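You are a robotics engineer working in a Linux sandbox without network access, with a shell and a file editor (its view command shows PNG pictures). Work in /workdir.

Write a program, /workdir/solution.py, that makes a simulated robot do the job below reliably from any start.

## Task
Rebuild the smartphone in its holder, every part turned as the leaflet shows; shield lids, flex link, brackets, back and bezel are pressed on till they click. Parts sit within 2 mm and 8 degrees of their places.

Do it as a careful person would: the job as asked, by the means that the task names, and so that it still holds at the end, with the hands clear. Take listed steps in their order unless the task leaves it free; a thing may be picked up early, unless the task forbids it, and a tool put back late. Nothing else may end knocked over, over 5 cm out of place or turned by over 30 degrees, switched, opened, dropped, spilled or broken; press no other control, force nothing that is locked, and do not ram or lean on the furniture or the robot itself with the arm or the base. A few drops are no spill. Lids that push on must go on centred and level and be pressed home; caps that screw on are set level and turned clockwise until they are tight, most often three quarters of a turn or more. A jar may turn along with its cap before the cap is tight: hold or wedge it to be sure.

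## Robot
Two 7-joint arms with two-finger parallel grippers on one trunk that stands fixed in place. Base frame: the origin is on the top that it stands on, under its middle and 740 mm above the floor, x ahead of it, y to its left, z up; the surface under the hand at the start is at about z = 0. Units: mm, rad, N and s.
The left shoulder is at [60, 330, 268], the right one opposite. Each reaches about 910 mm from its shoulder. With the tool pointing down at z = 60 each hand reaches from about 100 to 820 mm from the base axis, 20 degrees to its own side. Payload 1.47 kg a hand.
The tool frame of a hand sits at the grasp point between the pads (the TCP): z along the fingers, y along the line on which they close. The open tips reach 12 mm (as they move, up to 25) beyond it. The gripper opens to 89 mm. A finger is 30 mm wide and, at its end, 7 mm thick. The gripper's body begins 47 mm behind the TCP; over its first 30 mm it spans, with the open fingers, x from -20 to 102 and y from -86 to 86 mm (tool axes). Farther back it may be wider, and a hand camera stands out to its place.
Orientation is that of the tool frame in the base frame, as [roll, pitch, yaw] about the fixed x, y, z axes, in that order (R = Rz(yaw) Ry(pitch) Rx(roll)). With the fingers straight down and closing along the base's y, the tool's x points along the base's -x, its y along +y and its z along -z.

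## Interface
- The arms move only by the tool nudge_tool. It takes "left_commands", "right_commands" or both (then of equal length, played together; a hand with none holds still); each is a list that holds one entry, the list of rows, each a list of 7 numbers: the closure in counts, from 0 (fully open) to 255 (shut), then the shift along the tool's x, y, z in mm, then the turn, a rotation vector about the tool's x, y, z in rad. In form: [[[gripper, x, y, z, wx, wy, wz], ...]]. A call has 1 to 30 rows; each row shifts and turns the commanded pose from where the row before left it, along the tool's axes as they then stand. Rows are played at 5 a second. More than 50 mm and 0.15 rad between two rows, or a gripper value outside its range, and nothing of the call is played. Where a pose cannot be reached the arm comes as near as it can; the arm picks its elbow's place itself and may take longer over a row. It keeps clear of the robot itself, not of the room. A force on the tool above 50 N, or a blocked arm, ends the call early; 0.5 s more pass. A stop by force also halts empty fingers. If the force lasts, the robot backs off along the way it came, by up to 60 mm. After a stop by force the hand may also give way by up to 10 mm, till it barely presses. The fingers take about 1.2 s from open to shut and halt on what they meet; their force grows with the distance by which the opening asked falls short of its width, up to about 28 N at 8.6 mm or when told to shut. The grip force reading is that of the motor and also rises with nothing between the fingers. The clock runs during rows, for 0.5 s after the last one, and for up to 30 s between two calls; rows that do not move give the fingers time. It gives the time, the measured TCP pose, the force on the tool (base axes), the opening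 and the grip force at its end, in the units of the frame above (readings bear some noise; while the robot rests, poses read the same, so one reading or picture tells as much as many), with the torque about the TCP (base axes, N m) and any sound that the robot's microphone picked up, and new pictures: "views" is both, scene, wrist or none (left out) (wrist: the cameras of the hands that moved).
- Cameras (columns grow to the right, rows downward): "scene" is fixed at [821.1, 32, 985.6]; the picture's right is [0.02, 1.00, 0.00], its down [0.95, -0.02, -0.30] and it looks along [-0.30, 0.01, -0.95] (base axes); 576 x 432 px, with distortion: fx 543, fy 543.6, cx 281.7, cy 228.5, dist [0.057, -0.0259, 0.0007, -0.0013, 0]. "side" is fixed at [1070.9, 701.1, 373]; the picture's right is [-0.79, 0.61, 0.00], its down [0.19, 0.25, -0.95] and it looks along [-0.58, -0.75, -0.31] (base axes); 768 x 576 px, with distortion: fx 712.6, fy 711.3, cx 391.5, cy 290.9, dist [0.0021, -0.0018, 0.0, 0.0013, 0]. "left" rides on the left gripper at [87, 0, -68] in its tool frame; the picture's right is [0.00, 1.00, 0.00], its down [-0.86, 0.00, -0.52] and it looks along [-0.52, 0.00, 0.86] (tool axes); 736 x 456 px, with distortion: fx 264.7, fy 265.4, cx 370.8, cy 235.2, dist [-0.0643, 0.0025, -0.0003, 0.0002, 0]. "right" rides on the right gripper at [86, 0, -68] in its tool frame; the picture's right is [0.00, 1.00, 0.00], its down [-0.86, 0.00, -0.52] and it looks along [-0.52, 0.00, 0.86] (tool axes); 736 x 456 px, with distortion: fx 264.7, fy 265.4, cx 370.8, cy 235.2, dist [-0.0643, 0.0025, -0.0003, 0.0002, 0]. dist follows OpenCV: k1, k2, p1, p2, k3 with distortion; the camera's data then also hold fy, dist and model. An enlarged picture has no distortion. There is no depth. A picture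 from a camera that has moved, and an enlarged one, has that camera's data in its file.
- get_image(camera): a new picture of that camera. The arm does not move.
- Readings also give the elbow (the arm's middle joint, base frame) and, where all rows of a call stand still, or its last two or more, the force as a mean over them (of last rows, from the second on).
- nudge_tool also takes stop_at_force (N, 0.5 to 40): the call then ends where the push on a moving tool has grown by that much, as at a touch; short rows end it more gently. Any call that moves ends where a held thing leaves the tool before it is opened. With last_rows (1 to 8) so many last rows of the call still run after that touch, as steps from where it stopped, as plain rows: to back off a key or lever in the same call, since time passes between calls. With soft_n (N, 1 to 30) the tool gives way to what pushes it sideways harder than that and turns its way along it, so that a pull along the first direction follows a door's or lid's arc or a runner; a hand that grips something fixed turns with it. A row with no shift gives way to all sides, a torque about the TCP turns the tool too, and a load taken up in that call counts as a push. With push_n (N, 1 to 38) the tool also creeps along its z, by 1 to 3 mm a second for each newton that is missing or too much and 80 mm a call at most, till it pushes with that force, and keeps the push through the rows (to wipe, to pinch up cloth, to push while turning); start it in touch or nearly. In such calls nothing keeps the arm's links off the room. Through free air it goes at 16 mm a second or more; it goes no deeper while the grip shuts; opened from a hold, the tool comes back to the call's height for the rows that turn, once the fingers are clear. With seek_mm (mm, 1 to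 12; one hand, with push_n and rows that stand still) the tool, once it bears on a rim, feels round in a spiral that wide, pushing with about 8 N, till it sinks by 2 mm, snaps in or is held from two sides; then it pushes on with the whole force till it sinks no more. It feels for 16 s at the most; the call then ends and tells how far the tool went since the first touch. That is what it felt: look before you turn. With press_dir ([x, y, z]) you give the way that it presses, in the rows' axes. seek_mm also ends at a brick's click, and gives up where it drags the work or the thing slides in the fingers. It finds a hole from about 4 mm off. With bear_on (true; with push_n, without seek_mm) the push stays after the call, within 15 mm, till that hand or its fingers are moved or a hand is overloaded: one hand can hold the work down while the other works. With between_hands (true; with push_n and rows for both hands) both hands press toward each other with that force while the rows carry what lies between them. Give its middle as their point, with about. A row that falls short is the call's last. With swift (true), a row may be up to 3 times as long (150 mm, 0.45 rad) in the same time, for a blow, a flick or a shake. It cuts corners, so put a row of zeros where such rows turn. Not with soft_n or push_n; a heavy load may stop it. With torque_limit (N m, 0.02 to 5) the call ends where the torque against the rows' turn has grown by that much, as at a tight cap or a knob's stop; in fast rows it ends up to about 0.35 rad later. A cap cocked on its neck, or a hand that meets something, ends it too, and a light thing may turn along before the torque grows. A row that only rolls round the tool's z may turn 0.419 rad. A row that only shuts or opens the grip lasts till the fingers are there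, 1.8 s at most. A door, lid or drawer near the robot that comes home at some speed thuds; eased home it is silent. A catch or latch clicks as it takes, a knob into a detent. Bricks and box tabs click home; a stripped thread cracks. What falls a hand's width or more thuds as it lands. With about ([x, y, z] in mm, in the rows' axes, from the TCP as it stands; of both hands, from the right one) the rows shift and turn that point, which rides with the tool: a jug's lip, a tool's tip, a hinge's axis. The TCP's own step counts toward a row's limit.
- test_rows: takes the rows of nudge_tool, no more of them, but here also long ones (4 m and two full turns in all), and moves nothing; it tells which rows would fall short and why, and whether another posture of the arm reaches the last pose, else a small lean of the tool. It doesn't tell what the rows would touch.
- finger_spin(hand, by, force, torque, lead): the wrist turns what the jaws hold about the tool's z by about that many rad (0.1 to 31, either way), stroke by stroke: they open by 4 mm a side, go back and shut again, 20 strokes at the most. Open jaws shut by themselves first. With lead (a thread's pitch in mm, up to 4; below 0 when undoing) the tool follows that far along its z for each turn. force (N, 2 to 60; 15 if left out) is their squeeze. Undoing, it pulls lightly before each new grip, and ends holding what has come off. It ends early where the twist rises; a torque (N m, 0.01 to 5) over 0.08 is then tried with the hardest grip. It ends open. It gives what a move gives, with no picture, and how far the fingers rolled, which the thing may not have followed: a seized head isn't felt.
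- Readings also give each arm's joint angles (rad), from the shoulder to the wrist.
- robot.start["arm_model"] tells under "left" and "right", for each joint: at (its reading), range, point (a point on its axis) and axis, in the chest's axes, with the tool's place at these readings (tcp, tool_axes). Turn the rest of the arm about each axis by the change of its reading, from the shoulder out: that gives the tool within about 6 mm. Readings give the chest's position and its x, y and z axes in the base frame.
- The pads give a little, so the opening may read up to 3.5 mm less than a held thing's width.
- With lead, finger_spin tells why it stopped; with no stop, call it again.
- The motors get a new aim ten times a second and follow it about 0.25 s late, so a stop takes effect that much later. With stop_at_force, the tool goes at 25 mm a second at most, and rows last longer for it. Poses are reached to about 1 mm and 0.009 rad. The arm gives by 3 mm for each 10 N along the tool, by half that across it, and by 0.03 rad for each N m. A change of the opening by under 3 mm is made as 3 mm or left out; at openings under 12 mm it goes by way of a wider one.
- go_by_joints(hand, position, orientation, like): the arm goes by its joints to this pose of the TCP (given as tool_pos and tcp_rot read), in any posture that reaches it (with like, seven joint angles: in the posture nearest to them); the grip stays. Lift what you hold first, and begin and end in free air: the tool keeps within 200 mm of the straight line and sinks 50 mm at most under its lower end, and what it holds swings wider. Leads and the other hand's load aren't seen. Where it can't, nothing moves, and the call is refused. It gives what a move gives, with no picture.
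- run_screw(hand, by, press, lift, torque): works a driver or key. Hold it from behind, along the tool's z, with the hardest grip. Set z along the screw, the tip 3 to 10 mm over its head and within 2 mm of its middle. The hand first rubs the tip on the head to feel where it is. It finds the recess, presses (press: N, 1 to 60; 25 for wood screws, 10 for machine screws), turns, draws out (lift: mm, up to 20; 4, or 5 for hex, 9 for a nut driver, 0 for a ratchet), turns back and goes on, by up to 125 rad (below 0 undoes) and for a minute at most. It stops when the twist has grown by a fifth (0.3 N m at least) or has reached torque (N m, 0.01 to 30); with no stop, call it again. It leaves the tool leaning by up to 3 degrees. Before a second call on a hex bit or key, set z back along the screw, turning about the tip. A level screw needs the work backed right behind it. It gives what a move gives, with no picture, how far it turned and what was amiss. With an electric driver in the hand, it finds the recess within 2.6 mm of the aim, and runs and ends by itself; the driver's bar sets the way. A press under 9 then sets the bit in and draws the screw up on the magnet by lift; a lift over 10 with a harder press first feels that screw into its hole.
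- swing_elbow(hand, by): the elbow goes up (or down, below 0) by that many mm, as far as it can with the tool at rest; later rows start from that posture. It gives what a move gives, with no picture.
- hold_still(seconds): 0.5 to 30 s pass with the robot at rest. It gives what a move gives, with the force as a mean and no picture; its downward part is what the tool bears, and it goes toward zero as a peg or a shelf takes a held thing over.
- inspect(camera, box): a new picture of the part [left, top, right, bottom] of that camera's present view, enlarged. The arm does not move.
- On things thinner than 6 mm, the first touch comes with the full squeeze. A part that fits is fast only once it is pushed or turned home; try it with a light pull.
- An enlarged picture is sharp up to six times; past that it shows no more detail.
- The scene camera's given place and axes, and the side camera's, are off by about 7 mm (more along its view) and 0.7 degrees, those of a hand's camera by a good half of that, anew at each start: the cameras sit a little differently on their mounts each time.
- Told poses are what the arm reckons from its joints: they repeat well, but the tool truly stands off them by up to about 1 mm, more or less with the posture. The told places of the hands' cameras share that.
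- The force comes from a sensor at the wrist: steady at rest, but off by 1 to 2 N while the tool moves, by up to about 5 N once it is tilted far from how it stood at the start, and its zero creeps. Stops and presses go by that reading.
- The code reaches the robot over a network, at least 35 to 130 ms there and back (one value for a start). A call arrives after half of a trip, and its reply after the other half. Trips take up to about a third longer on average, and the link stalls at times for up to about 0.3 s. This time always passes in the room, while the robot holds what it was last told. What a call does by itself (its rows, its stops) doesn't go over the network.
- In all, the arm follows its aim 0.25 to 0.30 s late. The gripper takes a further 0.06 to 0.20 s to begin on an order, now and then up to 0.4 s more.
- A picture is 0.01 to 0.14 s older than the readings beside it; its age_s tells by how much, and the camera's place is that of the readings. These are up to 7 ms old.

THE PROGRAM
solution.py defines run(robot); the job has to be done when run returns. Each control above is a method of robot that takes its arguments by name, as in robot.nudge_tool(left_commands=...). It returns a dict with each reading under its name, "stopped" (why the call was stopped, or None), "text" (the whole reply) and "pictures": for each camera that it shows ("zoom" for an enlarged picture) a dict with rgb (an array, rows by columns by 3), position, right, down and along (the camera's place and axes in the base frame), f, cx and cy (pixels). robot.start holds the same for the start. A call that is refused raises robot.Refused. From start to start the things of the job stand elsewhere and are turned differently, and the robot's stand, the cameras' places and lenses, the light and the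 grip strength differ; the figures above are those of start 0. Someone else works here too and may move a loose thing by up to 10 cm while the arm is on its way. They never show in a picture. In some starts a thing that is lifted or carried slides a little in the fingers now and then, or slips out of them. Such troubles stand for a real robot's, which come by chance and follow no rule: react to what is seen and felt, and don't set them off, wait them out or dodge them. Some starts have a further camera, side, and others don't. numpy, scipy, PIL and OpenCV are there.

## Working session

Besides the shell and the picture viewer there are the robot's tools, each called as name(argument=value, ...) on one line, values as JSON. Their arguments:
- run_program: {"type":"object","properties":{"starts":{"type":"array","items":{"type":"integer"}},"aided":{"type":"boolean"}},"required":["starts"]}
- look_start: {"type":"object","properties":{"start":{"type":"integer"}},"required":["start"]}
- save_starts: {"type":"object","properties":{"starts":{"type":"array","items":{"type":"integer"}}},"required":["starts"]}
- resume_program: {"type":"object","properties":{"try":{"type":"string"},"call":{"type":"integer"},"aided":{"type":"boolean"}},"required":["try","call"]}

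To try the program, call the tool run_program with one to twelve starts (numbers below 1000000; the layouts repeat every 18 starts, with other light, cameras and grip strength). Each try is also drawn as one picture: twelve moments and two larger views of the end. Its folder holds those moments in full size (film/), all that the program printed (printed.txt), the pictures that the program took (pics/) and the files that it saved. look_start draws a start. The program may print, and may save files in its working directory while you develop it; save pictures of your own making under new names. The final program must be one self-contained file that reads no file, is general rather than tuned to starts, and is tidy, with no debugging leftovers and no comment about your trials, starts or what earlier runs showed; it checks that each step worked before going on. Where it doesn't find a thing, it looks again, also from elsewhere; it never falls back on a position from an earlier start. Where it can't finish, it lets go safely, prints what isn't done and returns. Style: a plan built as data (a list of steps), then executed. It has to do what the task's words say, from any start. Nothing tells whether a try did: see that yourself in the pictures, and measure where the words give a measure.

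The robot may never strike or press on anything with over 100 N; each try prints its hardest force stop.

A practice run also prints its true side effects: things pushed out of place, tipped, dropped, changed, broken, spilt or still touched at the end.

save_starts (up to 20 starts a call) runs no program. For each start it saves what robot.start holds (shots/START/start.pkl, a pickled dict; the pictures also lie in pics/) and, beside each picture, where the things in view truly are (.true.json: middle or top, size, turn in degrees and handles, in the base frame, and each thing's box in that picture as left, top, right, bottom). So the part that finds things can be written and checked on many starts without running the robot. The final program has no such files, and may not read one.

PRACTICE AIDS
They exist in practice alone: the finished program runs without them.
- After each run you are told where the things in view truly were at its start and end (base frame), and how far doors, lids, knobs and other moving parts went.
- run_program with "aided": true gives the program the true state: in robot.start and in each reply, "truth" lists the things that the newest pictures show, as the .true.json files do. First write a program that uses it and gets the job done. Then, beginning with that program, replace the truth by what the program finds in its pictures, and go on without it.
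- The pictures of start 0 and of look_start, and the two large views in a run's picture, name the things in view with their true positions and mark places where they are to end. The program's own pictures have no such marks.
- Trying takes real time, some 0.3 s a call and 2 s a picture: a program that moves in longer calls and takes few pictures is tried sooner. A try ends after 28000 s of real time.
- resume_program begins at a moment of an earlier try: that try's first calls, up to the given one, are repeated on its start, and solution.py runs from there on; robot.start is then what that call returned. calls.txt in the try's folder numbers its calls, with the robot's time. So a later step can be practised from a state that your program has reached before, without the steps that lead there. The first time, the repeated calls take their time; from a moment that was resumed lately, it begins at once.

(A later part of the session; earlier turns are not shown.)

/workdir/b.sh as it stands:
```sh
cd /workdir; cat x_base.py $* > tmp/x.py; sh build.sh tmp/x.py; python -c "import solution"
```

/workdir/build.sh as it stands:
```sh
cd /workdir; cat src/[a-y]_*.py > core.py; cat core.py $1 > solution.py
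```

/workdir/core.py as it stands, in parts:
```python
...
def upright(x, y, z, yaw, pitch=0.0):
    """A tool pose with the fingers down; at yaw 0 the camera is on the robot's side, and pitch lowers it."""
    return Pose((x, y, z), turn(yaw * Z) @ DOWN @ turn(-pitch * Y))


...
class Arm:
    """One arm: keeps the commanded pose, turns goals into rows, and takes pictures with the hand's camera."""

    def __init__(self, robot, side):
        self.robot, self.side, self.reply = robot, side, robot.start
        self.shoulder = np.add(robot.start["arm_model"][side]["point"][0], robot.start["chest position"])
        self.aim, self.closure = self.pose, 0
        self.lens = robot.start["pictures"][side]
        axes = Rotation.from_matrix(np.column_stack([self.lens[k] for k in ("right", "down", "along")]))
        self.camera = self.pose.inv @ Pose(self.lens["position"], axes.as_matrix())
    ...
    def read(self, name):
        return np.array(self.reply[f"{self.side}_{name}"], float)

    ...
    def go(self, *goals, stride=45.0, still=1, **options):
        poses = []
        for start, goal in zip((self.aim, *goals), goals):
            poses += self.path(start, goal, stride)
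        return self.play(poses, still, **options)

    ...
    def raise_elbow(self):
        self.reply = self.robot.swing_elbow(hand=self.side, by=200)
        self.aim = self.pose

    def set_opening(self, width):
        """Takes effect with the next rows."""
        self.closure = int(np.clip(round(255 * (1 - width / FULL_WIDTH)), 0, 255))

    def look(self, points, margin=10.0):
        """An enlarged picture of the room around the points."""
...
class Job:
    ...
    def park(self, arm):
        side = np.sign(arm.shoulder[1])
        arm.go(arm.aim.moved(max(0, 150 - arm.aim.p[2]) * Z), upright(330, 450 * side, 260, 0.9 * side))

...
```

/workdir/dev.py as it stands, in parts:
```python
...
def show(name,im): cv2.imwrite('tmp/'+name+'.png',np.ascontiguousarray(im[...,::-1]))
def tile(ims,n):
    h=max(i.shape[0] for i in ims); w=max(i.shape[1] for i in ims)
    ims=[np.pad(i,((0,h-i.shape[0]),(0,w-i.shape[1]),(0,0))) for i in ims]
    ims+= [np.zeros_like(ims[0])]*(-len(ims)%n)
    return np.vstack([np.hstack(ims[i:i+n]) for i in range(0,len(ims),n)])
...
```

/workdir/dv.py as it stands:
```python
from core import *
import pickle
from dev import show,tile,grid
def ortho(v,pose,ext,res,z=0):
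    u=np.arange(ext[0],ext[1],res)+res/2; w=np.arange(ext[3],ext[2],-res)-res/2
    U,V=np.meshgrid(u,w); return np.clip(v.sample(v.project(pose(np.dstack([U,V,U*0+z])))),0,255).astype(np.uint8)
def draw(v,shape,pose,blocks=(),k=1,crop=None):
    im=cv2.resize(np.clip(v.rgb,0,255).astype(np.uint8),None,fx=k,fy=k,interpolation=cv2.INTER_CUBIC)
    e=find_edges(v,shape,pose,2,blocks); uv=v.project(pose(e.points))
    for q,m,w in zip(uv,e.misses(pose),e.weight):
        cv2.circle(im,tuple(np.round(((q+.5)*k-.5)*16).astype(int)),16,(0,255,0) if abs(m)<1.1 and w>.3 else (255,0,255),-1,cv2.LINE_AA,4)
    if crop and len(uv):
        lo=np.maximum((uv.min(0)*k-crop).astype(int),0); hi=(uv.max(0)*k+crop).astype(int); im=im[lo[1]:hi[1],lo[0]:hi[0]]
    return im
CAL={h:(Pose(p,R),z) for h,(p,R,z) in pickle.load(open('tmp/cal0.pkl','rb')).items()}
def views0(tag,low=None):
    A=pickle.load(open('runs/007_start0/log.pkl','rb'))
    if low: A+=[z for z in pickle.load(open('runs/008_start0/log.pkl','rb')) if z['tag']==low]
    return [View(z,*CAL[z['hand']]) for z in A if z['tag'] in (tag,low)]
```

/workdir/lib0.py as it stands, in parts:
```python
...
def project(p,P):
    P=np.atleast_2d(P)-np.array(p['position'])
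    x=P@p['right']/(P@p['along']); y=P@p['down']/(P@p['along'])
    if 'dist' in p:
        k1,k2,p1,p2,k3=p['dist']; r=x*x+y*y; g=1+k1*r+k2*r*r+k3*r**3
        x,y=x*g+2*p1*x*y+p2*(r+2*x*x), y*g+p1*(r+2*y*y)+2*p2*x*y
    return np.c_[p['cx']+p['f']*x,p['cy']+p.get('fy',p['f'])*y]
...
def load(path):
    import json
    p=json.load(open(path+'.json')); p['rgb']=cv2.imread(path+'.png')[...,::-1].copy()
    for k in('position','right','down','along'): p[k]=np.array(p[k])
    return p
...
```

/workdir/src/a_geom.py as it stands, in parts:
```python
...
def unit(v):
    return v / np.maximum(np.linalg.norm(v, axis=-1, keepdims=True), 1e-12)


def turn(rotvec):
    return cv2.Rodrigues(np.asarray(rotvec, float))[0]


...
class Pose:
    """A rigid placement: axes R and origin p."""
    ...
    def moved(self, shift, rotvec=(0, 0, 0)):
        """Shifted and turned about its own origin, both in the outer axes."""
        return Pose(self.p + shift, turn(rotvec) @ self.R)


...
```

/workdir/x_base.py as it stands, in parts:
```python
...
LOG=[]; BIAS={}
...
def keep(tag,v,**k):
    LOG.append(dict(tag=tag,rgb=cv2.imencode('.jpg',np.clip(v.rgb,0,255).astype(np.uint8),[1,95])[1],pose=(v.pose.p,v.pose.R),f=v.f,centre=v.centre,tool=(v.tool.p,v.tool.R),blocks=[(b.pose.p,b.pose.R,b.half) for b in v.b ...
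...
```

View /workdir/runs/022_start0/film.png

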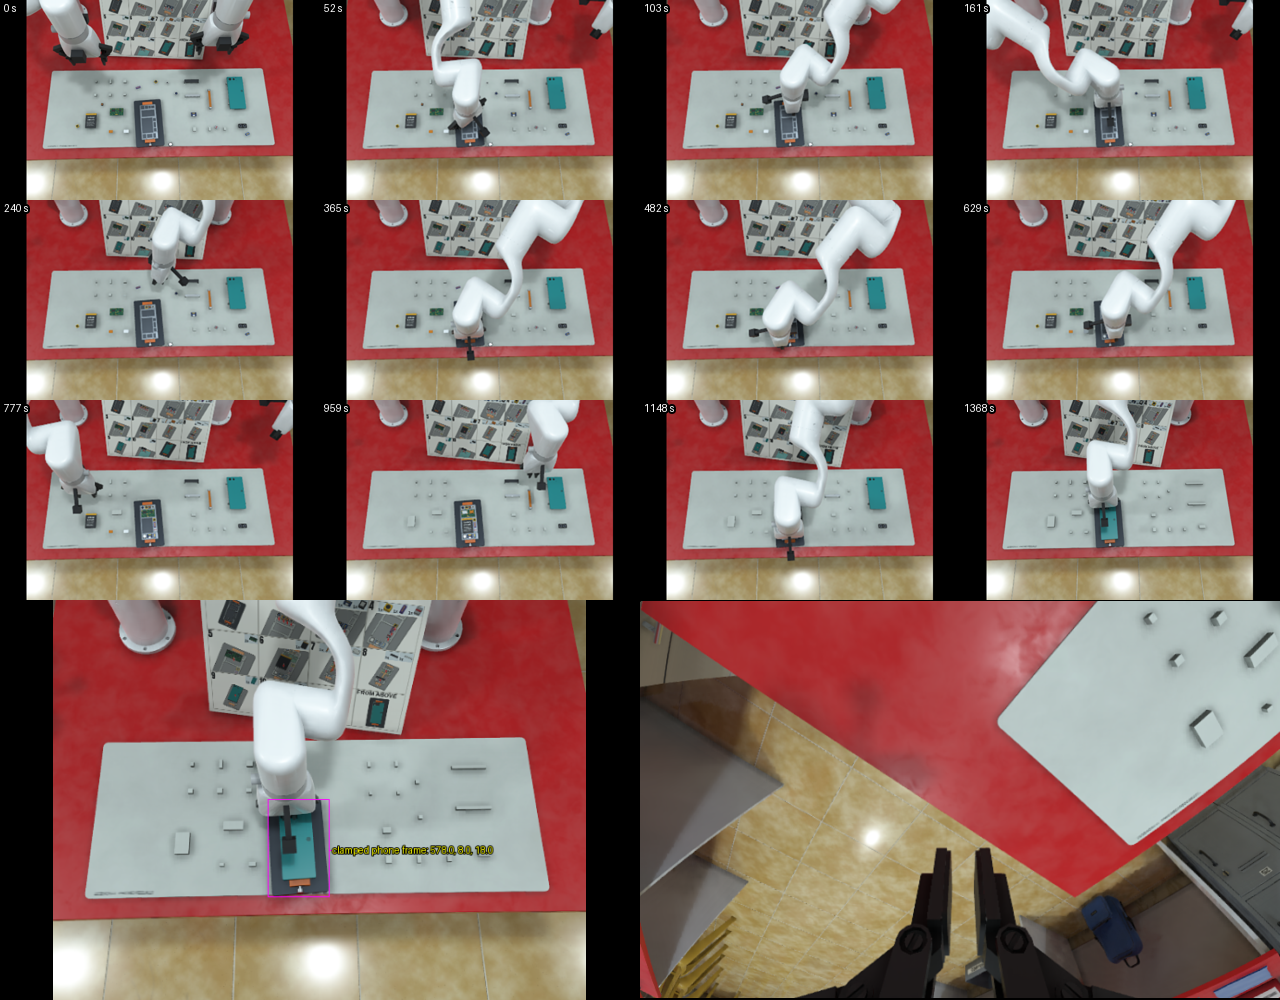

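```bash
cd /workdir; python - <<'E'
from dv import *
ims=[]
for s in range(18):
    d=pickle.load(open(f'shots/{s}/start.pkl','rb')); im=d['pictures']['side']['rgb'].copy(); cv2.putText(im,str(s),(10,50),0,1.6,(255,255,0),3); ims.append(im)
show('a',cv2.resize(tile(ims,5),None,fx=.45,fy=.45,interpolation=cv2.INTER_AREA))
E
```

```text
(no output)
```

View /workdir/tmp/a.png

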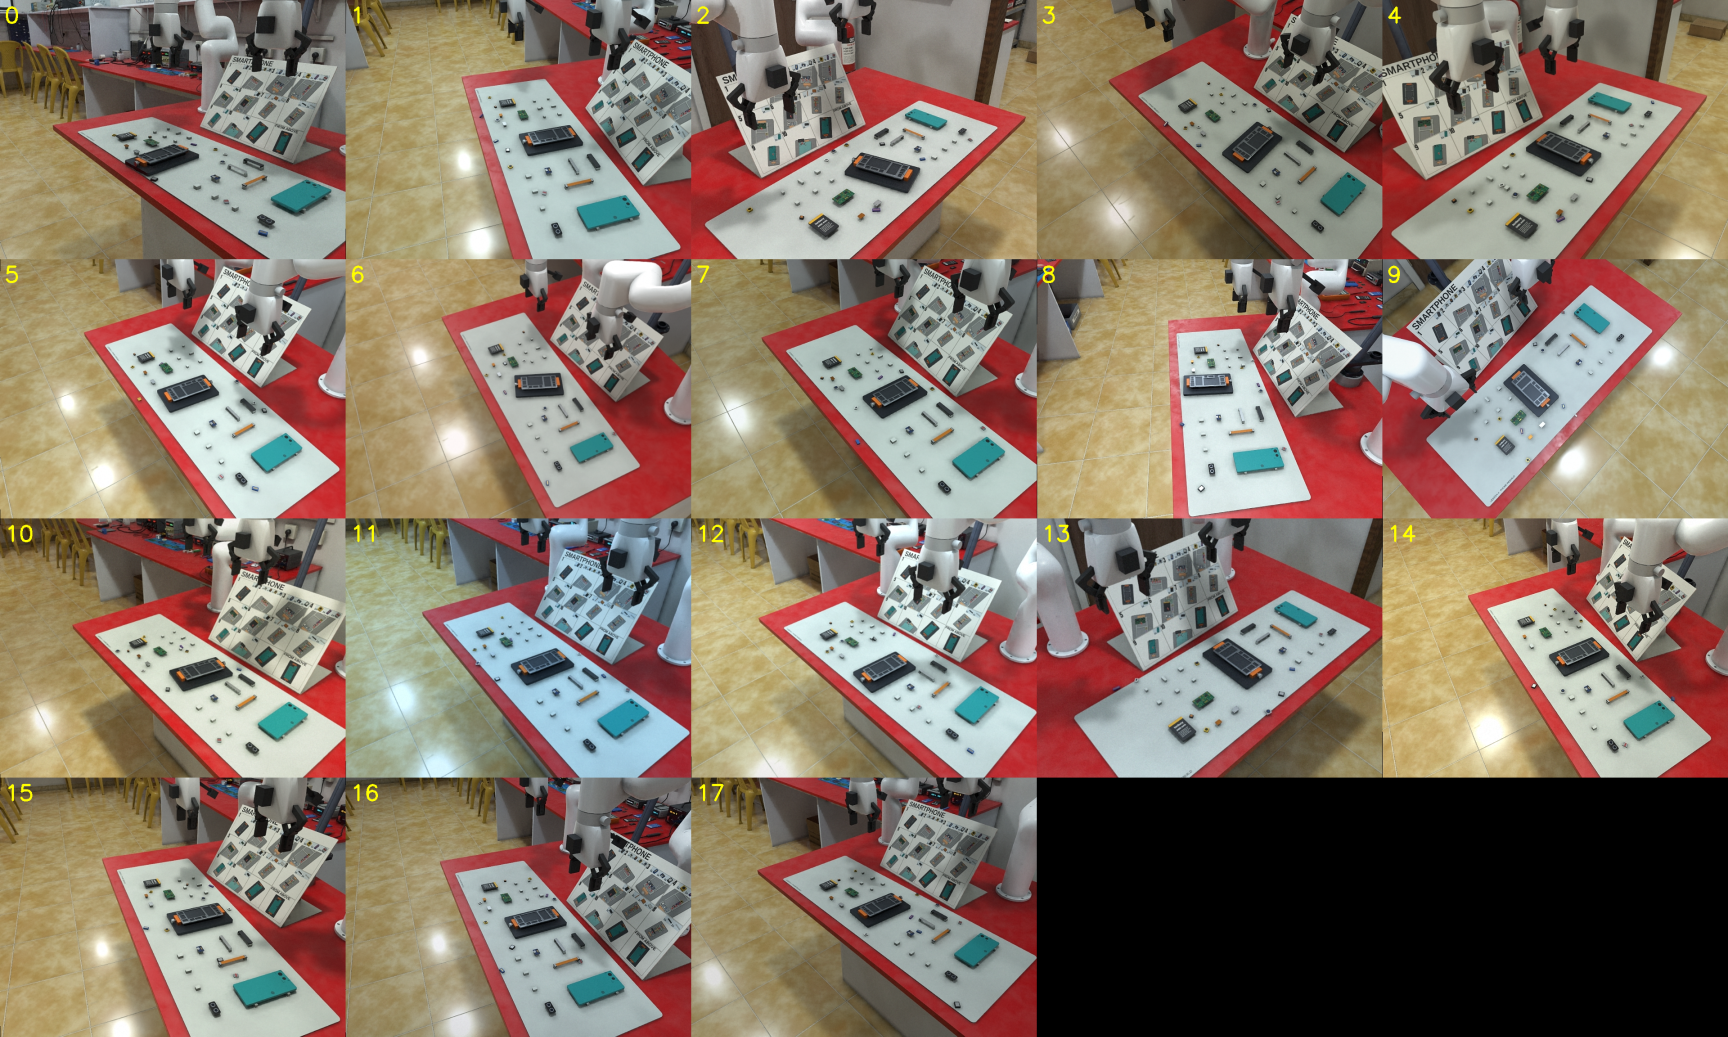

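```bash
cd /workdir; python - <<'E'
from dv import *
d=pickle.load(open('shots/17/start.pkl','rb')); e=pickle.load(open('shots/10/start.pkl','rb'))
show('a',tile([cv2.resize(d['pictures']['side']['rgb'][20:280,300:660],None,fx=2.4,fy=2.4,interpolation=cv2.INTER_CUBIC),cv2.resize(d['pictures']['scene']['rgb'][0:260,0:360],None,fx=2.4,fy=2.4,interpolation=cv2.INTER_CUBIC)],2))
E
ls runs/003_start0/pics | tr '\n' ' '; sed -n 1,40p lib0.py
```

```text
000_left.json 000_left.png 000_right.json 000_right.png 000_scene.json 000_scene.png 000_side.json 000_side.png 005_left.json 005_left.png 005_scene.json 005_scene.png 006_zoom.json 006_zoom.png 007_zoom.json 007_zoom.png 008_zoom.json 008_zoom.png 009_zoom.json 009_zoom.png 010_zoom.json 010_zoom.png 011_zoom.json 011_zoom.png 012_zoom.json 012_zoom.png 013_zoom.json 013_zoom.png 014_zoom.json 014_zoom.png 015_zoom.json 015_zoom.png 016_zoom.json 016_zoom.png 017_zoom.json 017_zoom.png import numpy as np, cv2, pickle
from scipy.spatial.transform import Rotation as Rot
def R_down(yaw):
    # yaw 0: tool x along -x, y along +y
    return Rot.from_euler('z',yaw).as_matrix()@np.diag([-1.,1,-1])
class Bot:
    def __init__(s,robot):
        s.r=robot; s.last=robot.start; s.grip={'left':0,'right':0}; s.n=0
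    def pose(s,h):
        return np.array(s.last[h+'_tool_pos'],float),Rot.from_euler('xyz',s.last[h+'_tcp_rot']).as_matrix()
    def rows(s,h,p1,R1,step=40,astep=0.14,start=None,via=None):
        p0,R0=start or s.pose(h)
        rv=Rot.from_matrix(R0.T@R1).as_rotvec()
        if via is not None and rv[2]*via<0 and np.linalg.norm(rv)>1e-3:
            a=np.linalg.norm(rv); rv=-rv/a*(2*np.pi-a)
        n=max(1,int(np.ceil(max(np.linalg.norm(p1-p0)/step,np.linalg.norm(rv)/astep))))
        out=[];R=R0
        for i in range(n):
            d=R.T@(p1-p0)/n
            out.append([s.grip[h],*d,*(rv/n)]); R=R@Rot.from_rotvec(rv/n).as_matrix()
        return out
    def play(s,h,rows,**k):
        for i in range(0,len(rows),30):
            s.last=s.r.nudge_tool(**{h+'_commands':[[[float(x) for x in r] for r in rows[i:i+30]]]},**k)
            if s.last['stopped']: print('STOP',s.last['stopped']); break
        return s.last
    def move(s,h,p,R,via=None,**k):
        p=np.array(p,float)
        s.play(h,s.rows(h,p,R,via=via),**k)
        q,Q=s.pose(h); print(h,'to',p.round(1),'err',(q-p).round(2),Rot.from_matrix(Q@R.T).as_rotvec().round(4),'t',s.last['t'],'J',s.last[h+'_joint angles'])
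    def zoom(s,cam,box):
        return s.r.inspect(camera=cam,box=[int(b) for b in box])['pictures']['zoom']
def project(p,P):
    P=np.atleast_2d(P)-np.array(p['position'])
    x=P@p['right']/(P@p['along']); y=P@p['down']/(P@p['along'])
    if 'dist' in p:
        k1,k2,p1,p2,k3=p['dist']; r=x*x+y*y; g=1+k1*r+k2*r*r+k3*r**3
        x,y=x*g+2*p1*x*y+p2*(r+2*x*x), y*g+p1*(r+2*y*y)+2*p2*x*y
    return np.c_[p['cx']+p['f']*x,p['cy']+p.get('fy',p['f'])*y]
def ray(p,uv):
```

View /workdir/tmp/a.png

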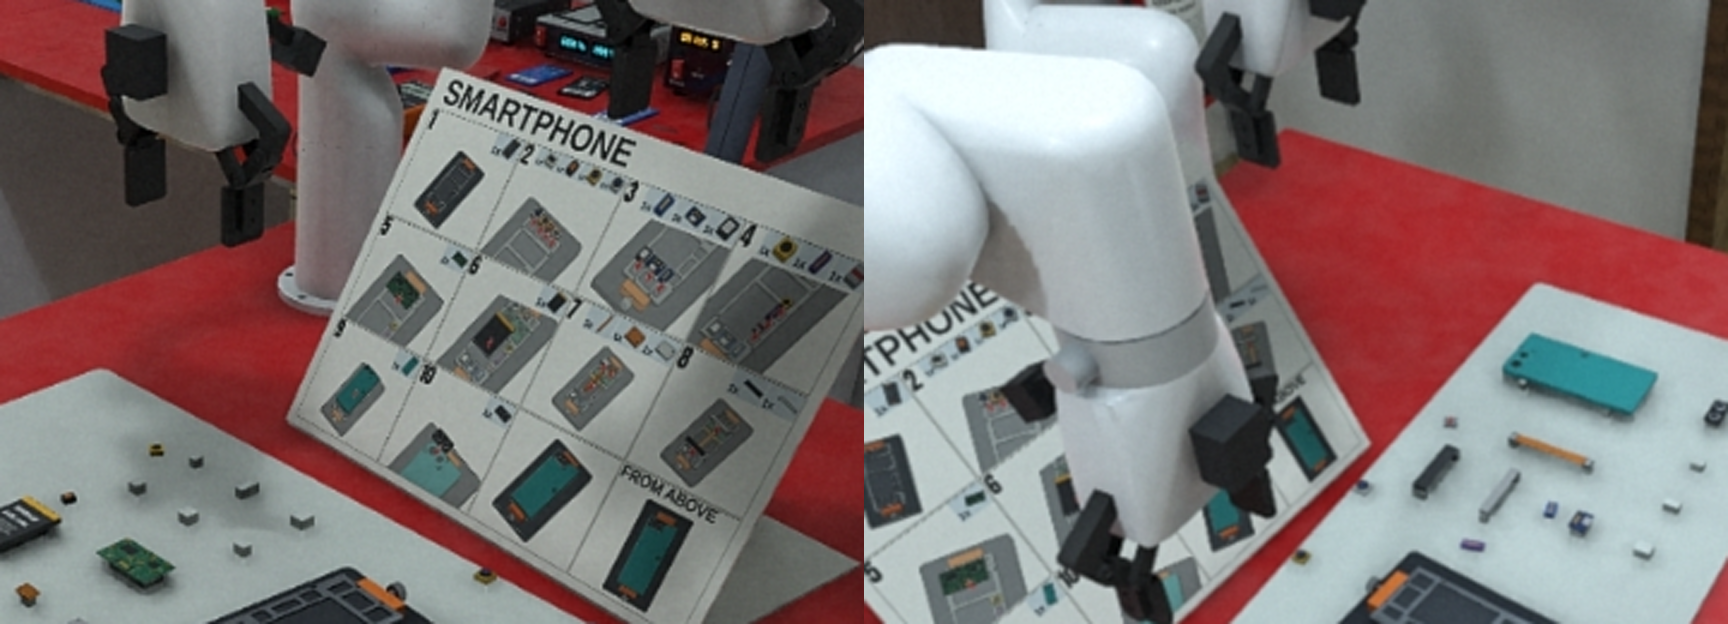

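```bash
cd /workdir; cat > m_leaf.py <<'E'
from dv import *
import lib0
from scipy.optimize import least_squares
np.set_printoptions(precision=0,suppress=True,linewidth=150)
def plane(x,y,yaw,lean):  # u along +y, v up the board
    R=turn(yaw*Z)@np.c_[Y,[-np.sin(lean),0,np.cos(lean)],[np.cos(lean),0,np.sin(lean)]]; return Pose((x,y,0),R)
U,V=np.meshgrid(np.arange(-400,400,1.),np.arange(400,-60,-1.))
def rect(p,P):
    uv=lib0.project(p,P(np.c_[U.ravel(),V.ravel(),0*U.ravel()])).astype(np.float32).reshape(*U.shape,2); return cv2.remap(p['rgb'],uv[...,0],uv[...,1],cv2.INTER_CUBIC),uv
P0=plane(282,36,-.05,.46); S=cv2.SIFT_create(contrastThreshold=.02)
D=[pickle.load(open(f'shots/{s}/start.pkl','rb'))['pictures'] for s in range(18)]
def feats(p,P):
    im,uv=rect(p,P); k,d=S.detectAndCompute(cv2.cvtColor(im,cv2.COLOR_RGB2GRAY),None); return np.array([q.pt for q in k]),d,uv,im
def match(A,B):
    m=[a for a,b in cv2.BFMatcher().knnMatch(A[1],B[1],k=2) if a.distance<.8*b.distance]
    if len(m)<8: return None
    a=A[0][[q.queryIdx for q in m]]; b=B[0][[q.trainIdx for q in m]]; H,ok=cv2.findHomography(a,b,cv2.RANSAC,3); ok=ok[:,0]>0
    return (a[ok],b[ok]) if ok.sum()>11 else None
T=feats(D[17]['side'],P0); show('a',T[3])
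obs={}
for s in range(18):
    for c in('side','scene'):
        B=feats(D[s][c],P0); m=match(T,B)
        if m is not None: obs[s,c]=(T[2][m[0][:,1].round().astype(int),m[0][:,0].round().astype(int)],B[2][m[1][:,1].round().astype(int),m[1][:,0].round().astype(int)])
pickle.dump(obs,open('tmp/leafobs.pkl','wb')); print({k:len(v[0]) for k,v in obs.items()})
E
python m_leaf.py
```

```text
{(0, 'side'): 410, (0, 'scene'): 197, (1, 'side'): 466, (1, 'scene'): 280, (2, 'side'): 271, (2, 'scene'): 449, (3, 'side'): 234, (3, 'scene'): 307, (4, 'side'): 270, (4, 'scene'): 253, (5, 'side'): 271, (5, 'scene'): 182, (6, 'side'): 189, (6, 'scene'): 228, (7, 'side'): 433, (7, 'scene'): 248, (8, 'side'): 348, (8, 'scene'): 204, (9, 'side'): 357, (9, 'scene'): 205, (10, 'side'): 386, (10, 'scene'): 317, (11, 'side'): 317, (11, 'scene'): 301, (12, 'side'): 262, (12, 'scene'): 284, (13, 'side'): 260, (13, 'scene'): 232, (14, 'side'): 163, (14, 'scene'): 243, (15, 'side'): 329, (15, 'scene'): 248, (16, 'side'): 291, (16, 'scene'): 258, (17, 'side'): 2675, (17, 'scene'): 123}
```

View /workdir/tmp/a.png

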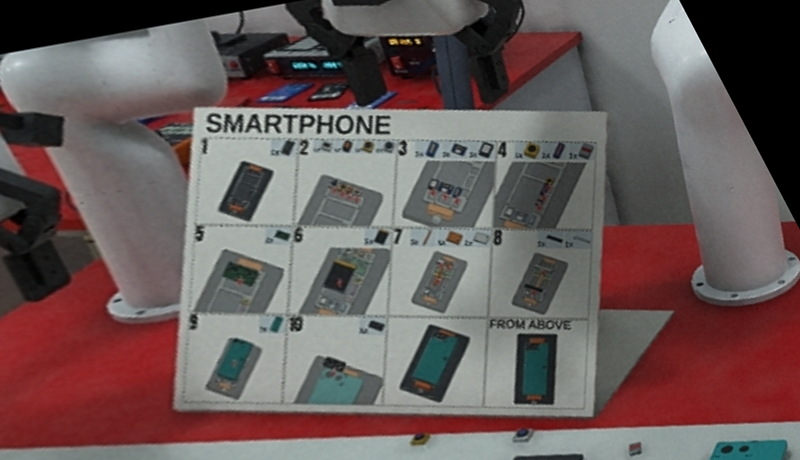

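```bash
cd /workdir; cat >> m_leaf.py <<'E'
C=np.array([(173,409),(595,416),(607,112),(194,108)]); c17=T[2][C[:,1],C[:,0]]
out={}
for s in range(18):
    px={c:cv2.perspectiveTransform(c17[None],cv2.findHomography(*obs[s,c],0)[0])[0] for c in('side','scene')}
    f=lambda x:np.concatenate([(lib0.project(D[s][c],plane(*x[:4])([(-x[4]/2,x[6],0),(x[4]/2,x[6],0),(x[4]/2,x[5],0),(-x[4]/2,x[5],0)]))-px[c]).ravel() for c in px])
    r=least_squares(f,[282,36,0,.46,420,300,0],x_scale=[1,1,.01,.01,1,1,1]); x=r.x; Q=plane(*x[:4])([(-x[4]/2,0,0),(x[4]/2,0,0),(x[4]/2,x[5],0),(-x[4]/2,x[5],0)]); out[s]=x
    print(s,x[:2],'yaw %.0f lean %.0f'%tuple(np.degrees(x[2:4])),x[4:],'top',Q[3],Q[2],'rms %.1f'%r.fun.std())
pickle.dump(out,open('tmp/leaf.pkl','wb'))
E
python m_leaf.py | tail -18
```

```text
0 [296.  34.] yaw -3 lean 30 [421. 304.   6.] top [ 133. -167.  263.] [157. 253. 263.] rms 0.9
1 [305.  63.] yaw -4 lean 30 [416. 307.  11.] top [ 140. -134.  267.] [168. 281. 267.] rms 0.7
2 [279.  58.] yaw -2 lean 31 [427. 295. -11.] top [ 118. -149.  253.] [135. 277. 253.] rms 2.4
3 [269.  41.] yaw -1 lean 30 [416. 303.   6.] top [ 114. -163.  262.] [123. 253. 262.] rms 2.2
4 [295.   7.] yaw -7 lean 29 [422. 309.  10.] top [ 119. -184.  270.] [172. 235. 270.] rms 0.9
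5 [283. -28.] yaw 2 lean 29 [424. 302.  -2.] top [ 143. -245.  263.] [129. 179. 263.] rms 2.2
6 [271. -26.] yaw 9 lean 30 [424. 293.  -8.] top [ 158. -259.  253.] [ 92. 160. 253.] rms 0.6
7 [303.   2.] yaw -5 lean 30 [424. 302.   2.] top [ 131. -195.  261.] [171. 227. 261.] rms 0.8
8 [298. -54.] yaw 6 lean 29 [423. 302.   0.] top [ 174. -280.  263.] [127. 140. 263.] rms 1.9
9 [272.  13.] yaw 8 lean 30 [425. 293.  -7.] top [ 155. -218.  253.] [ 98. 204. 253.] rms 1.3
10 [308.  68.] yaw 1 lean 30 [422. 293.  -8.] top [ 164. -145.  253.] [158. 278. 253.] rms 1.3
11 [315.  26.] yaw 3 lean 30 [422. 303.   5.] top [ 177. -193.  264.] [154. 228. 264.] rms 3.3
12 [278.  17.] yaw 1 lean 30 [418. 308.  10.] top [ 129. -194.  267.] [122. 224. 267.] rms 1.4
13 [355. -20.] yaw 4 lean 30 [406. 333.  46.] top [ 199. -233.  287.] [174. 172. 287.] rms 1.2
14 [290. -38.] yaw -8 lean 30 [423. 303.   2.] top [ 107. -225.  261.] [169. 193. 261.] rms 3.7
15 [288.  23.] yaw 8 lean 30 [424. 304.   3.] top [ 168. -209.  262.] [106. 210. 262.] rms 0.7
16 [324. 284.] yaw 1 lean 30 [421. 301.   2.] top [175.  72. 260.] [170. 493. 260.] rms 1.0
17 [304.  34.] yaw -5 lean 30 [418. 307.   8.] top [ 136. -163.  266.] [169. 254. 266.] rms 2.7
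```

```bash
cd /workdir
cat > x_lean.py <<'E'
def run(robot):
    J=Job(robot); L,R=J.arms; J.park(R); a=L; a.set_opening(20)
    for az in (-0.75,-0.53,-0.25,0.1):
        d=np.array([np.cos(az),np.sin(az),0]); print('az',az)
        t=upright(*(a.shoulder+d*520)[:2],75,az+np.pi+1); a.go(a.aim.moved(Z*max(0,120-a.aim.p[2])),t.moved(40*Z),t); a.raise_elbow()
        for r in range(520,700,10):
            a.go(upright(*(a.shoulder+d*r)[:2],75,az+np.pi+1),still=2)
            hit='leant' in a.reply['text']
            if hit or r%60==0 or r==690: print('  ',r,a.read('joint angles'),a.read('elbow'),hit)
            if hit: break
        a.go(t)
E
sh b.sh x_lean.py
```

```text
(no output)
```

run_program(starts=[0,16], aided=true)

```text
start 0: the program ran to its end; ended at 116 s after 84 calls; force stops 0; side effects: none; picture: runs/023_start0/film.png
truly, at the start (base frame, mm): clamped phone frame middle [576.0, 9.0, 18.0], turned 94.0 degrees; main camera middle [452.0, 124.0, 7.0], turned -127.0 degrees; wide camera middle [397.0, 40.0, 7.0], turned 41.0 degrees; front camera middle [495.0, -181.0, 7.0], turned -97.0 degrees; earpiece middle [403.0, 88.0, 7.0], turned 114.0 degrees; ringer module middle [663.0, 93.0, 7.0], turned -157.0 degrees; headphone jack middle [626.0, 398.0, 7.0], turned -155.0 degrees; vibration unit middle [598.0, 278.0, 7.0], turned 146.0 degrees; antenna module middle [422.0, -35.0, 7.0], turned -162.0 degrees; fingerprint sensor middle [584.0, -274.0, 7.0], turned -153.0 degrees; green main board middle [530.0, -120.0, 15.0], turned 90.0 degrees; blue charging board middle [546.0, 190.0, 16.0], turned 90.0 degrees; smartphone battery middle [565.0, -220.0, 16.0], turned 90.0 degrees; large shield lid middle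 [610.0, -80.0, 15.0], turned 90.0 degrees; small shield lid middle [610.0, -140.0, 15.0], turned 90.0 degrees; main flex link middle [480.0, 260.0, 14.0], turned 90.0 degrees
truly, at the end (base frame, mm): clamped phone frame middle [576.0, 9.0, 18.0], turned 94.0 degrees; main camera middle [452.0, 124.0, 7.0], turned -127.0 degrees; wide camera middle [397.0, 40.0, 7.0], turned 41.0 degrees; front camera middle [495.0, -181.0, 7.0], turned -97.0 degrees; earpiece middle [403.0, 88.0, 7.0], turned 114.0 degrees; ringer module middle [663.0, 93.0, 7.0], turned -157.0 degrees; headphone jack middle [626.0, 398.0, 7.0], turned -155.0 degrees; vibration unit middle [598.0, 278.0, 7.0], turned 146.0 degrees; antenna module middle [422.0, -35.0, 7.0], turned -162.0 degrees; fingerprint sensor middle [584.0, -274.0, 7.0], turned -153.0 degrees; green main board middle [530.0, -120.0, 15.0], turned 90.0 degrees; blue charging board middle [546.0, 190.0, 16.0], turned 90.0 degrees; smartphone battery middle [565.0, -220.0, 16.0], turned 90.0 degrees; large shield lid middle [610.0, -80.0, 15.0], turned 90.0 degrees; small shield lid middle [610.0, -140.0, 15.0], turned 90.0 degrees; main flex link middle [480.0, 260.0, 14.0], turned 90.0 degrees
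      TEXT right joints allow a turn about the tool's z of: [6.283, -1.745]
az -0.75
      TEXT left joints allow a turn about the tool's z of: [4.712, -2.618]
   540 [ 0.7   0.43  0.05  1.94 -0.03  0.77  1.02] [186.9 219.1 512.9] False
   600 [ 0.71  0.61  0.04  1.66 -0.04  0.88  1.02] [216.9 191.2 479.1] False
   660 [ 0.72  0.81  0.04  1.29 -0.04  1.03  1.02] [246.2 164.  430.8] False
   690 [ 0.73  0.96  0.04  1.04 -0.04  1.14  1.02] [260.  149.1 394.1] False
az -0.53
   540 [ 0.56  0.43 -0.03  1.94  0.02  0.77  0.99] [204.2 242.  513. ] False
   600 [ 0.56  0.6  -0.03  1.65  0.02  0.88  0.99] [239.1 221.2 479. ] False
   660 [ 0.55  0.82 -0.03  1.29  0.02  1.03  0.99] [273.9 201.1 430. ] False
   690 [ 0.55  0.96 -0.03  1.03  0.02  1.15  0.99] [291.9 191.1 393.1] False
az -0.25
   540 [ 0.42  0.43 -0.18  1.94  0.11  0.78  0.93] [219.2 268.9 512.1] False
   600 [ 0.39  0.61 -0.17  1.65  0.13  0.89  0.92] [258.1 258.  478.1] False
   660 [ 0.35  0.82 -0.16  1.29  0.14  1.04  0.93] [297.1 251.1 429. ] False
      TEXT the left upper arm leant on something, up to 17 N
   690 [ 0.33  0.96 -0.15  1.03  0.14  1.15  0.94] [318.1 250.1 393.1] True
az 0.1
   540 [ 0.18  0.45 -0.31  1.94  0.19  0.78  0.87] [231.1 314.  511.2] False
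   600 [ 0.13  0.62 -0.28  1.66  0.22  0.89  0.86] [272.  315.9 476.9] False
   660 [ 0.07  0.83 -0.26  1.29  0.23  1.04  0.88] [311.  325.  427.9] False
   680 [ 0.05  0.92 -0.26  1.13  0.23  1.11  0.89] [323.9 330.  405.1] True

start 16: the program ran to its end; ended at 114 s after 85 calls; force stops 0; side effects: none; picture: runs/023_start16/film.png
truly, at the start (base frame, mm): clamped phone frame middle [485.0, 150.0, 18.0], turned 90.0 degrees; main camera middle [359.0, 50.0, 7.0], turned 89.0 degrees; wide camera middle [644.0, 86.0, 7.0], turned 101.0 degrees; front camera middle [488.0, -149.0, 7.0], turned 76.0 degrees; earpiece middle [630.0, -32.0, 7.0], turned -165.0 degrees; ringer module middle [603.0, 236.0, 7.0], turned 125.0 degrees; headphone jack middle [664.0, 314.0, 7.0], turned 16.0 degrees; vibration unit middle [439.0, 369.0, 9.0], turned 108.0 degrees; antenna module middle [373.0, 15.0, 7.0], turned 142.0 degrees; fingerprint sensor middle [383.0, -128.0, 7.0], turned 106.0 degrees; green main board middle [530.0, -20.0, 15.0], turned 90.0 degrees; blue charging board middle [546.0, 290.0, 16.0], turned 90.0 degrees; smartphone battery middle [565.0, -120.0, 16.0], turned 90.0 degrees; large shield lid middle [610.0, 20.0, 15.0], turned 90.0 degrees; small shield lid middle [610.0, -40.0, 15.0], turned 90.0 degrees; main flex link middle [480.0, 360.0, 14.0], turned 90.0 degrees
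truly, at the end (base frame, mm): clamped phone frame middle [485.0, 150.0, 18.0], turned 90.0 degrees; main camera middle [359.0, 50.0, 7.0], turned 89.0 degrees; wide camera middle [644.0, 86.0, 7.0], turned 101.0 degrees; front camera middle [488.0, -149.0, 7.0], turned 76.0 degrees; earpiece middle [630.0, -32.0, 7.0], turned -165.0 degrees; ringer module middle [603.0, 236.0, 7.0], turned 125.0 degrees; headphone jack middle [664.0, 314.0, 7.0], turned 16.0 degrees; vibration unit middle [439.0, 369.0, 9.0], turned 108.0 degrees; antenna module middle [373.0, 15.0, 7.0], turned 142.0 degrees; fingerprint sensor middle [383.0, -128.0, 7.0], turned 106.0 degrees; green main board middle [530.0, -20.0, 15.0], turned 90.0 degrees; blue charging board middle [546.0, 290.0, 16.0], turned 90.0 degrees; smartphone battery middle [565.0, -120.0, 16.0], turned 90.0 degrees; large shield lid middle [610.0, 20.0, 15.0], turned 90.0 degrees; small shield lid middle [610.0, -40.0, 15.0], turned 90.0 degrees; main flex link middle [480.0, 360.0, 14.0], turned 90.0 degrees
      TEXT right joints allow a turn about the tool's z of: [6.283, -1.745]
az -0.75
      TEXT left joints allow a turn about the tool's z of: [4.712, -2.618]
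   540 [ 0.64  0.43  0.12  1.94 -0.07  0.77  1.05] [192.1 224.9 512.8] False
   600 [ 0.65  0.61  0.12  1.66 -0.08  0.88  1.05] [223.  198.1 478.8] False
   660 [ 0.68  0.82  0.11  1.29 -0.09  1.03  1.05] [251.  169.2 431. ] False
   690 [ 0.69  0.96  0.1   1.05 -0.09  1.14  1.04] [264.1 154.2 393.9] False
az -0.53
   540 [ 0.49  0.43  0.04  1.94 -0.01  0.78  1.  ] [208.  248.  512.9] False
   600 [ 0.5   0.6   0.03  1.66 -0.02  0.88  1.01] [243.  228.1 480.1] False
   660 [ 0.51  0.81  0.03  1.29 -0.02  1.03  1.01] [277.1 207.2 431. ] False
   690 [ 0.51  0.96  0.03  1.04 -0.02  1.15  1.  ] [295.  196.  392.9] False
az -0.25
   540 [ 0.33  0.43 -0.08  1.94  0.05  0.78  0.97] [222.1 279.8 512.1] False
   600 [ 0.31  0.61 -0.08  1.65  0.06  0.89  0.96] [261.  269.1 479. ] False
   660 [ 0.3   0.82 -0.07  1.29  0.07  1.04  0.97] [300.1 260.2 430. ] False
   690 [ 0.29  0.96 -0.07  1.04  0.06  1.14  0.98] [319.  256.  394.1] False
az 0.1
   540 [ 0.11  0.44 -0.23  1.94  0.14  0.78  0.91] [231.  323.  512.1] False
   600 [ 0.07  0.62 -0.21  1.65  0.16  0.89  0.9 ] [271.9 324.8 476.8] False
   660 [ 0.03  0.83 -0.2   1.29  0.17  1.04  0.91] [311.  332.1 429.2] False
      TEXT the left upper arm leant on something, up to 20 N
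   690 [ 0.01  0.96 -0.19  1.04  0.17  1.15  0.93] [329.7 339.  392.8] True
```

```bash
cd /workdir; cat > x_lean.py <<'E'
def run(robot):
    J=Job(robot); L,R=J.arms; J.park(R); a=L; a.set_opening(20)
    a.go(upright(500,330,150,np.pi+1)); a.raise_elbow(); print(a.read('joint angles'))
    tgt=np.array([90,300,330.])
    for eye,up in (((330,0,520),Z),((120,-60,560),X),((450,60,300),Z),((260,-60,330),Z)):
        z=unit(tgt-eye); x=unit(np.cross(z,up)); cam=Pose(eye,np.c_[x,np.cross(z,x),z])
        best=None
        for roll in (0,np.pi/2,-np.pi/2,np.pi):
            t=cam@Pose((0,0,0),turn(roll*Z))@R.camera.inv
            try: R.reply=robot.go_by_joints(hand='right',position=list(map(float,t.p)),orientation=list(map(float,Rotation.from_matrix(t.R).as_euler('xyz')))); R.aim=R.pose
            except robot.Refused as e: print('ref',str(e)[:80]); continue
            keep('s',R.look([tgt+(0,0,170),tgt-(0,0,130)],60),q=R.read('joint angles'),ql=np.array(R.reply['left_joint angles'])); break
    pickle.dump(LOG,open('log.pkl','wb'))
E
sh b.sh x_lean.py
```

```text
(no output)
```

run_program(starts=[2], aided=true)

```text
start 2: the program ran to its end; ended at 25 s after 14 calls; force stops 0; side effects: none; picture: runs/024_start2/film.png
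truly, at the start (base frame, mm): clamped phone frame middle [534.0, 82.0, 18.0], turned -74.0 degrees; main camera middle [352.0, 64.0, 7.0], turned 83.0 degrees; wide camera middle [356.0, 117.0, 7.0], turned 11.0 degrees; front camera middle [502.0, -184.0, 7.0], turned -60.0 degrees; earpiece middle [370.0, 18.0, 7.0], turned 24.0 degrees; ringer module middle [438.0, 197.0, 7.0], turned -34.0 degrees; headphone jack middle [582.0, 212.0, 7.0], turned 146.0 degrees; vibration unit middle [637.0, 406.0, 7.0], turned 72.0 degrees; antenna module middle [619.0, -45.0, 7.0], turned -45.0 degrees; fingerprint sensor middle [384.0, -252.0, 7.0], turned -178.0 degrees; green main board middle [530.0, -70.0, 15.0], turned 90.0 degrees; blue charging board middle [546.0, 240.0, 16.0], turned 90.0 degrees; smartphone battery middle [565.0, -170.0, 16.0], turned 90.0 degrees; large shield lid middle [610.0, -30.0, 15.0], turned 90.0 degrees; small shield lid middle [610.0, -90.0, 15.0], turned 90.0 degrees; main flex link middle [480.0, 310.0, 14.0], turned 90.0 degrees
truly, at the end (base frame, mm): clamped phone frame middle [534.0, 82.0, 18.0], turned -74.0 degrees; main camera middle [352.0, 64.0, 7.0], turned 83.0 degrees; wide camera middle [356.0, 117.0, 7.0], turned 11.0 degrees; front camera middle [502.0, -184.0, 7.0], turned -60.0 degrees; earpiece middle [370.0, 18.0, 7.0], turned 24.0 degrees; ringer module middle [438.0, 197.0, 7.0], turned -34.0 degrees; headphone jack middle [582.0, 212.0, 7.0], turned 146.0 degrees; vibration unit middle [637.0, 406.0, 7.0], turned 72.0 degrees; antenna module middle [619.0, -45.0, 7.0], turned -45.0 degrees; fingerprint sensor middle [384.0, -252.0, 7.0], turned -178.0 degrees; green main board middle [530.0, -70.0, 15.0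], turned 90.0 degrees; blue charging board middle [546.0, 240.0, 16.0], turned 90.0 degrees; smartphone battery middle [565.0, -170.0, 16.0], turned 90.0 degrees; large shield lid middle [610.0, -30.0, 15.0], turned 90.0 degrees; small shield lid middle [610.0, -90.0, 15.0], turned 90.0 degrees; main flex link middle [480.0, 310.0, 14.0], turned 90.0 degrees
      TEXT right joints allow a turn about the tool's z of: [6.283, -1.745]
      TEXT left joints allow a turn about the tool's z of: [4.014, -1.92]
[ 0.16  0.01 -0.16  2.27  0.01  0.87  0.99]
ref it found no way there; nothing moved
ref it found no way there; nothing moved
```

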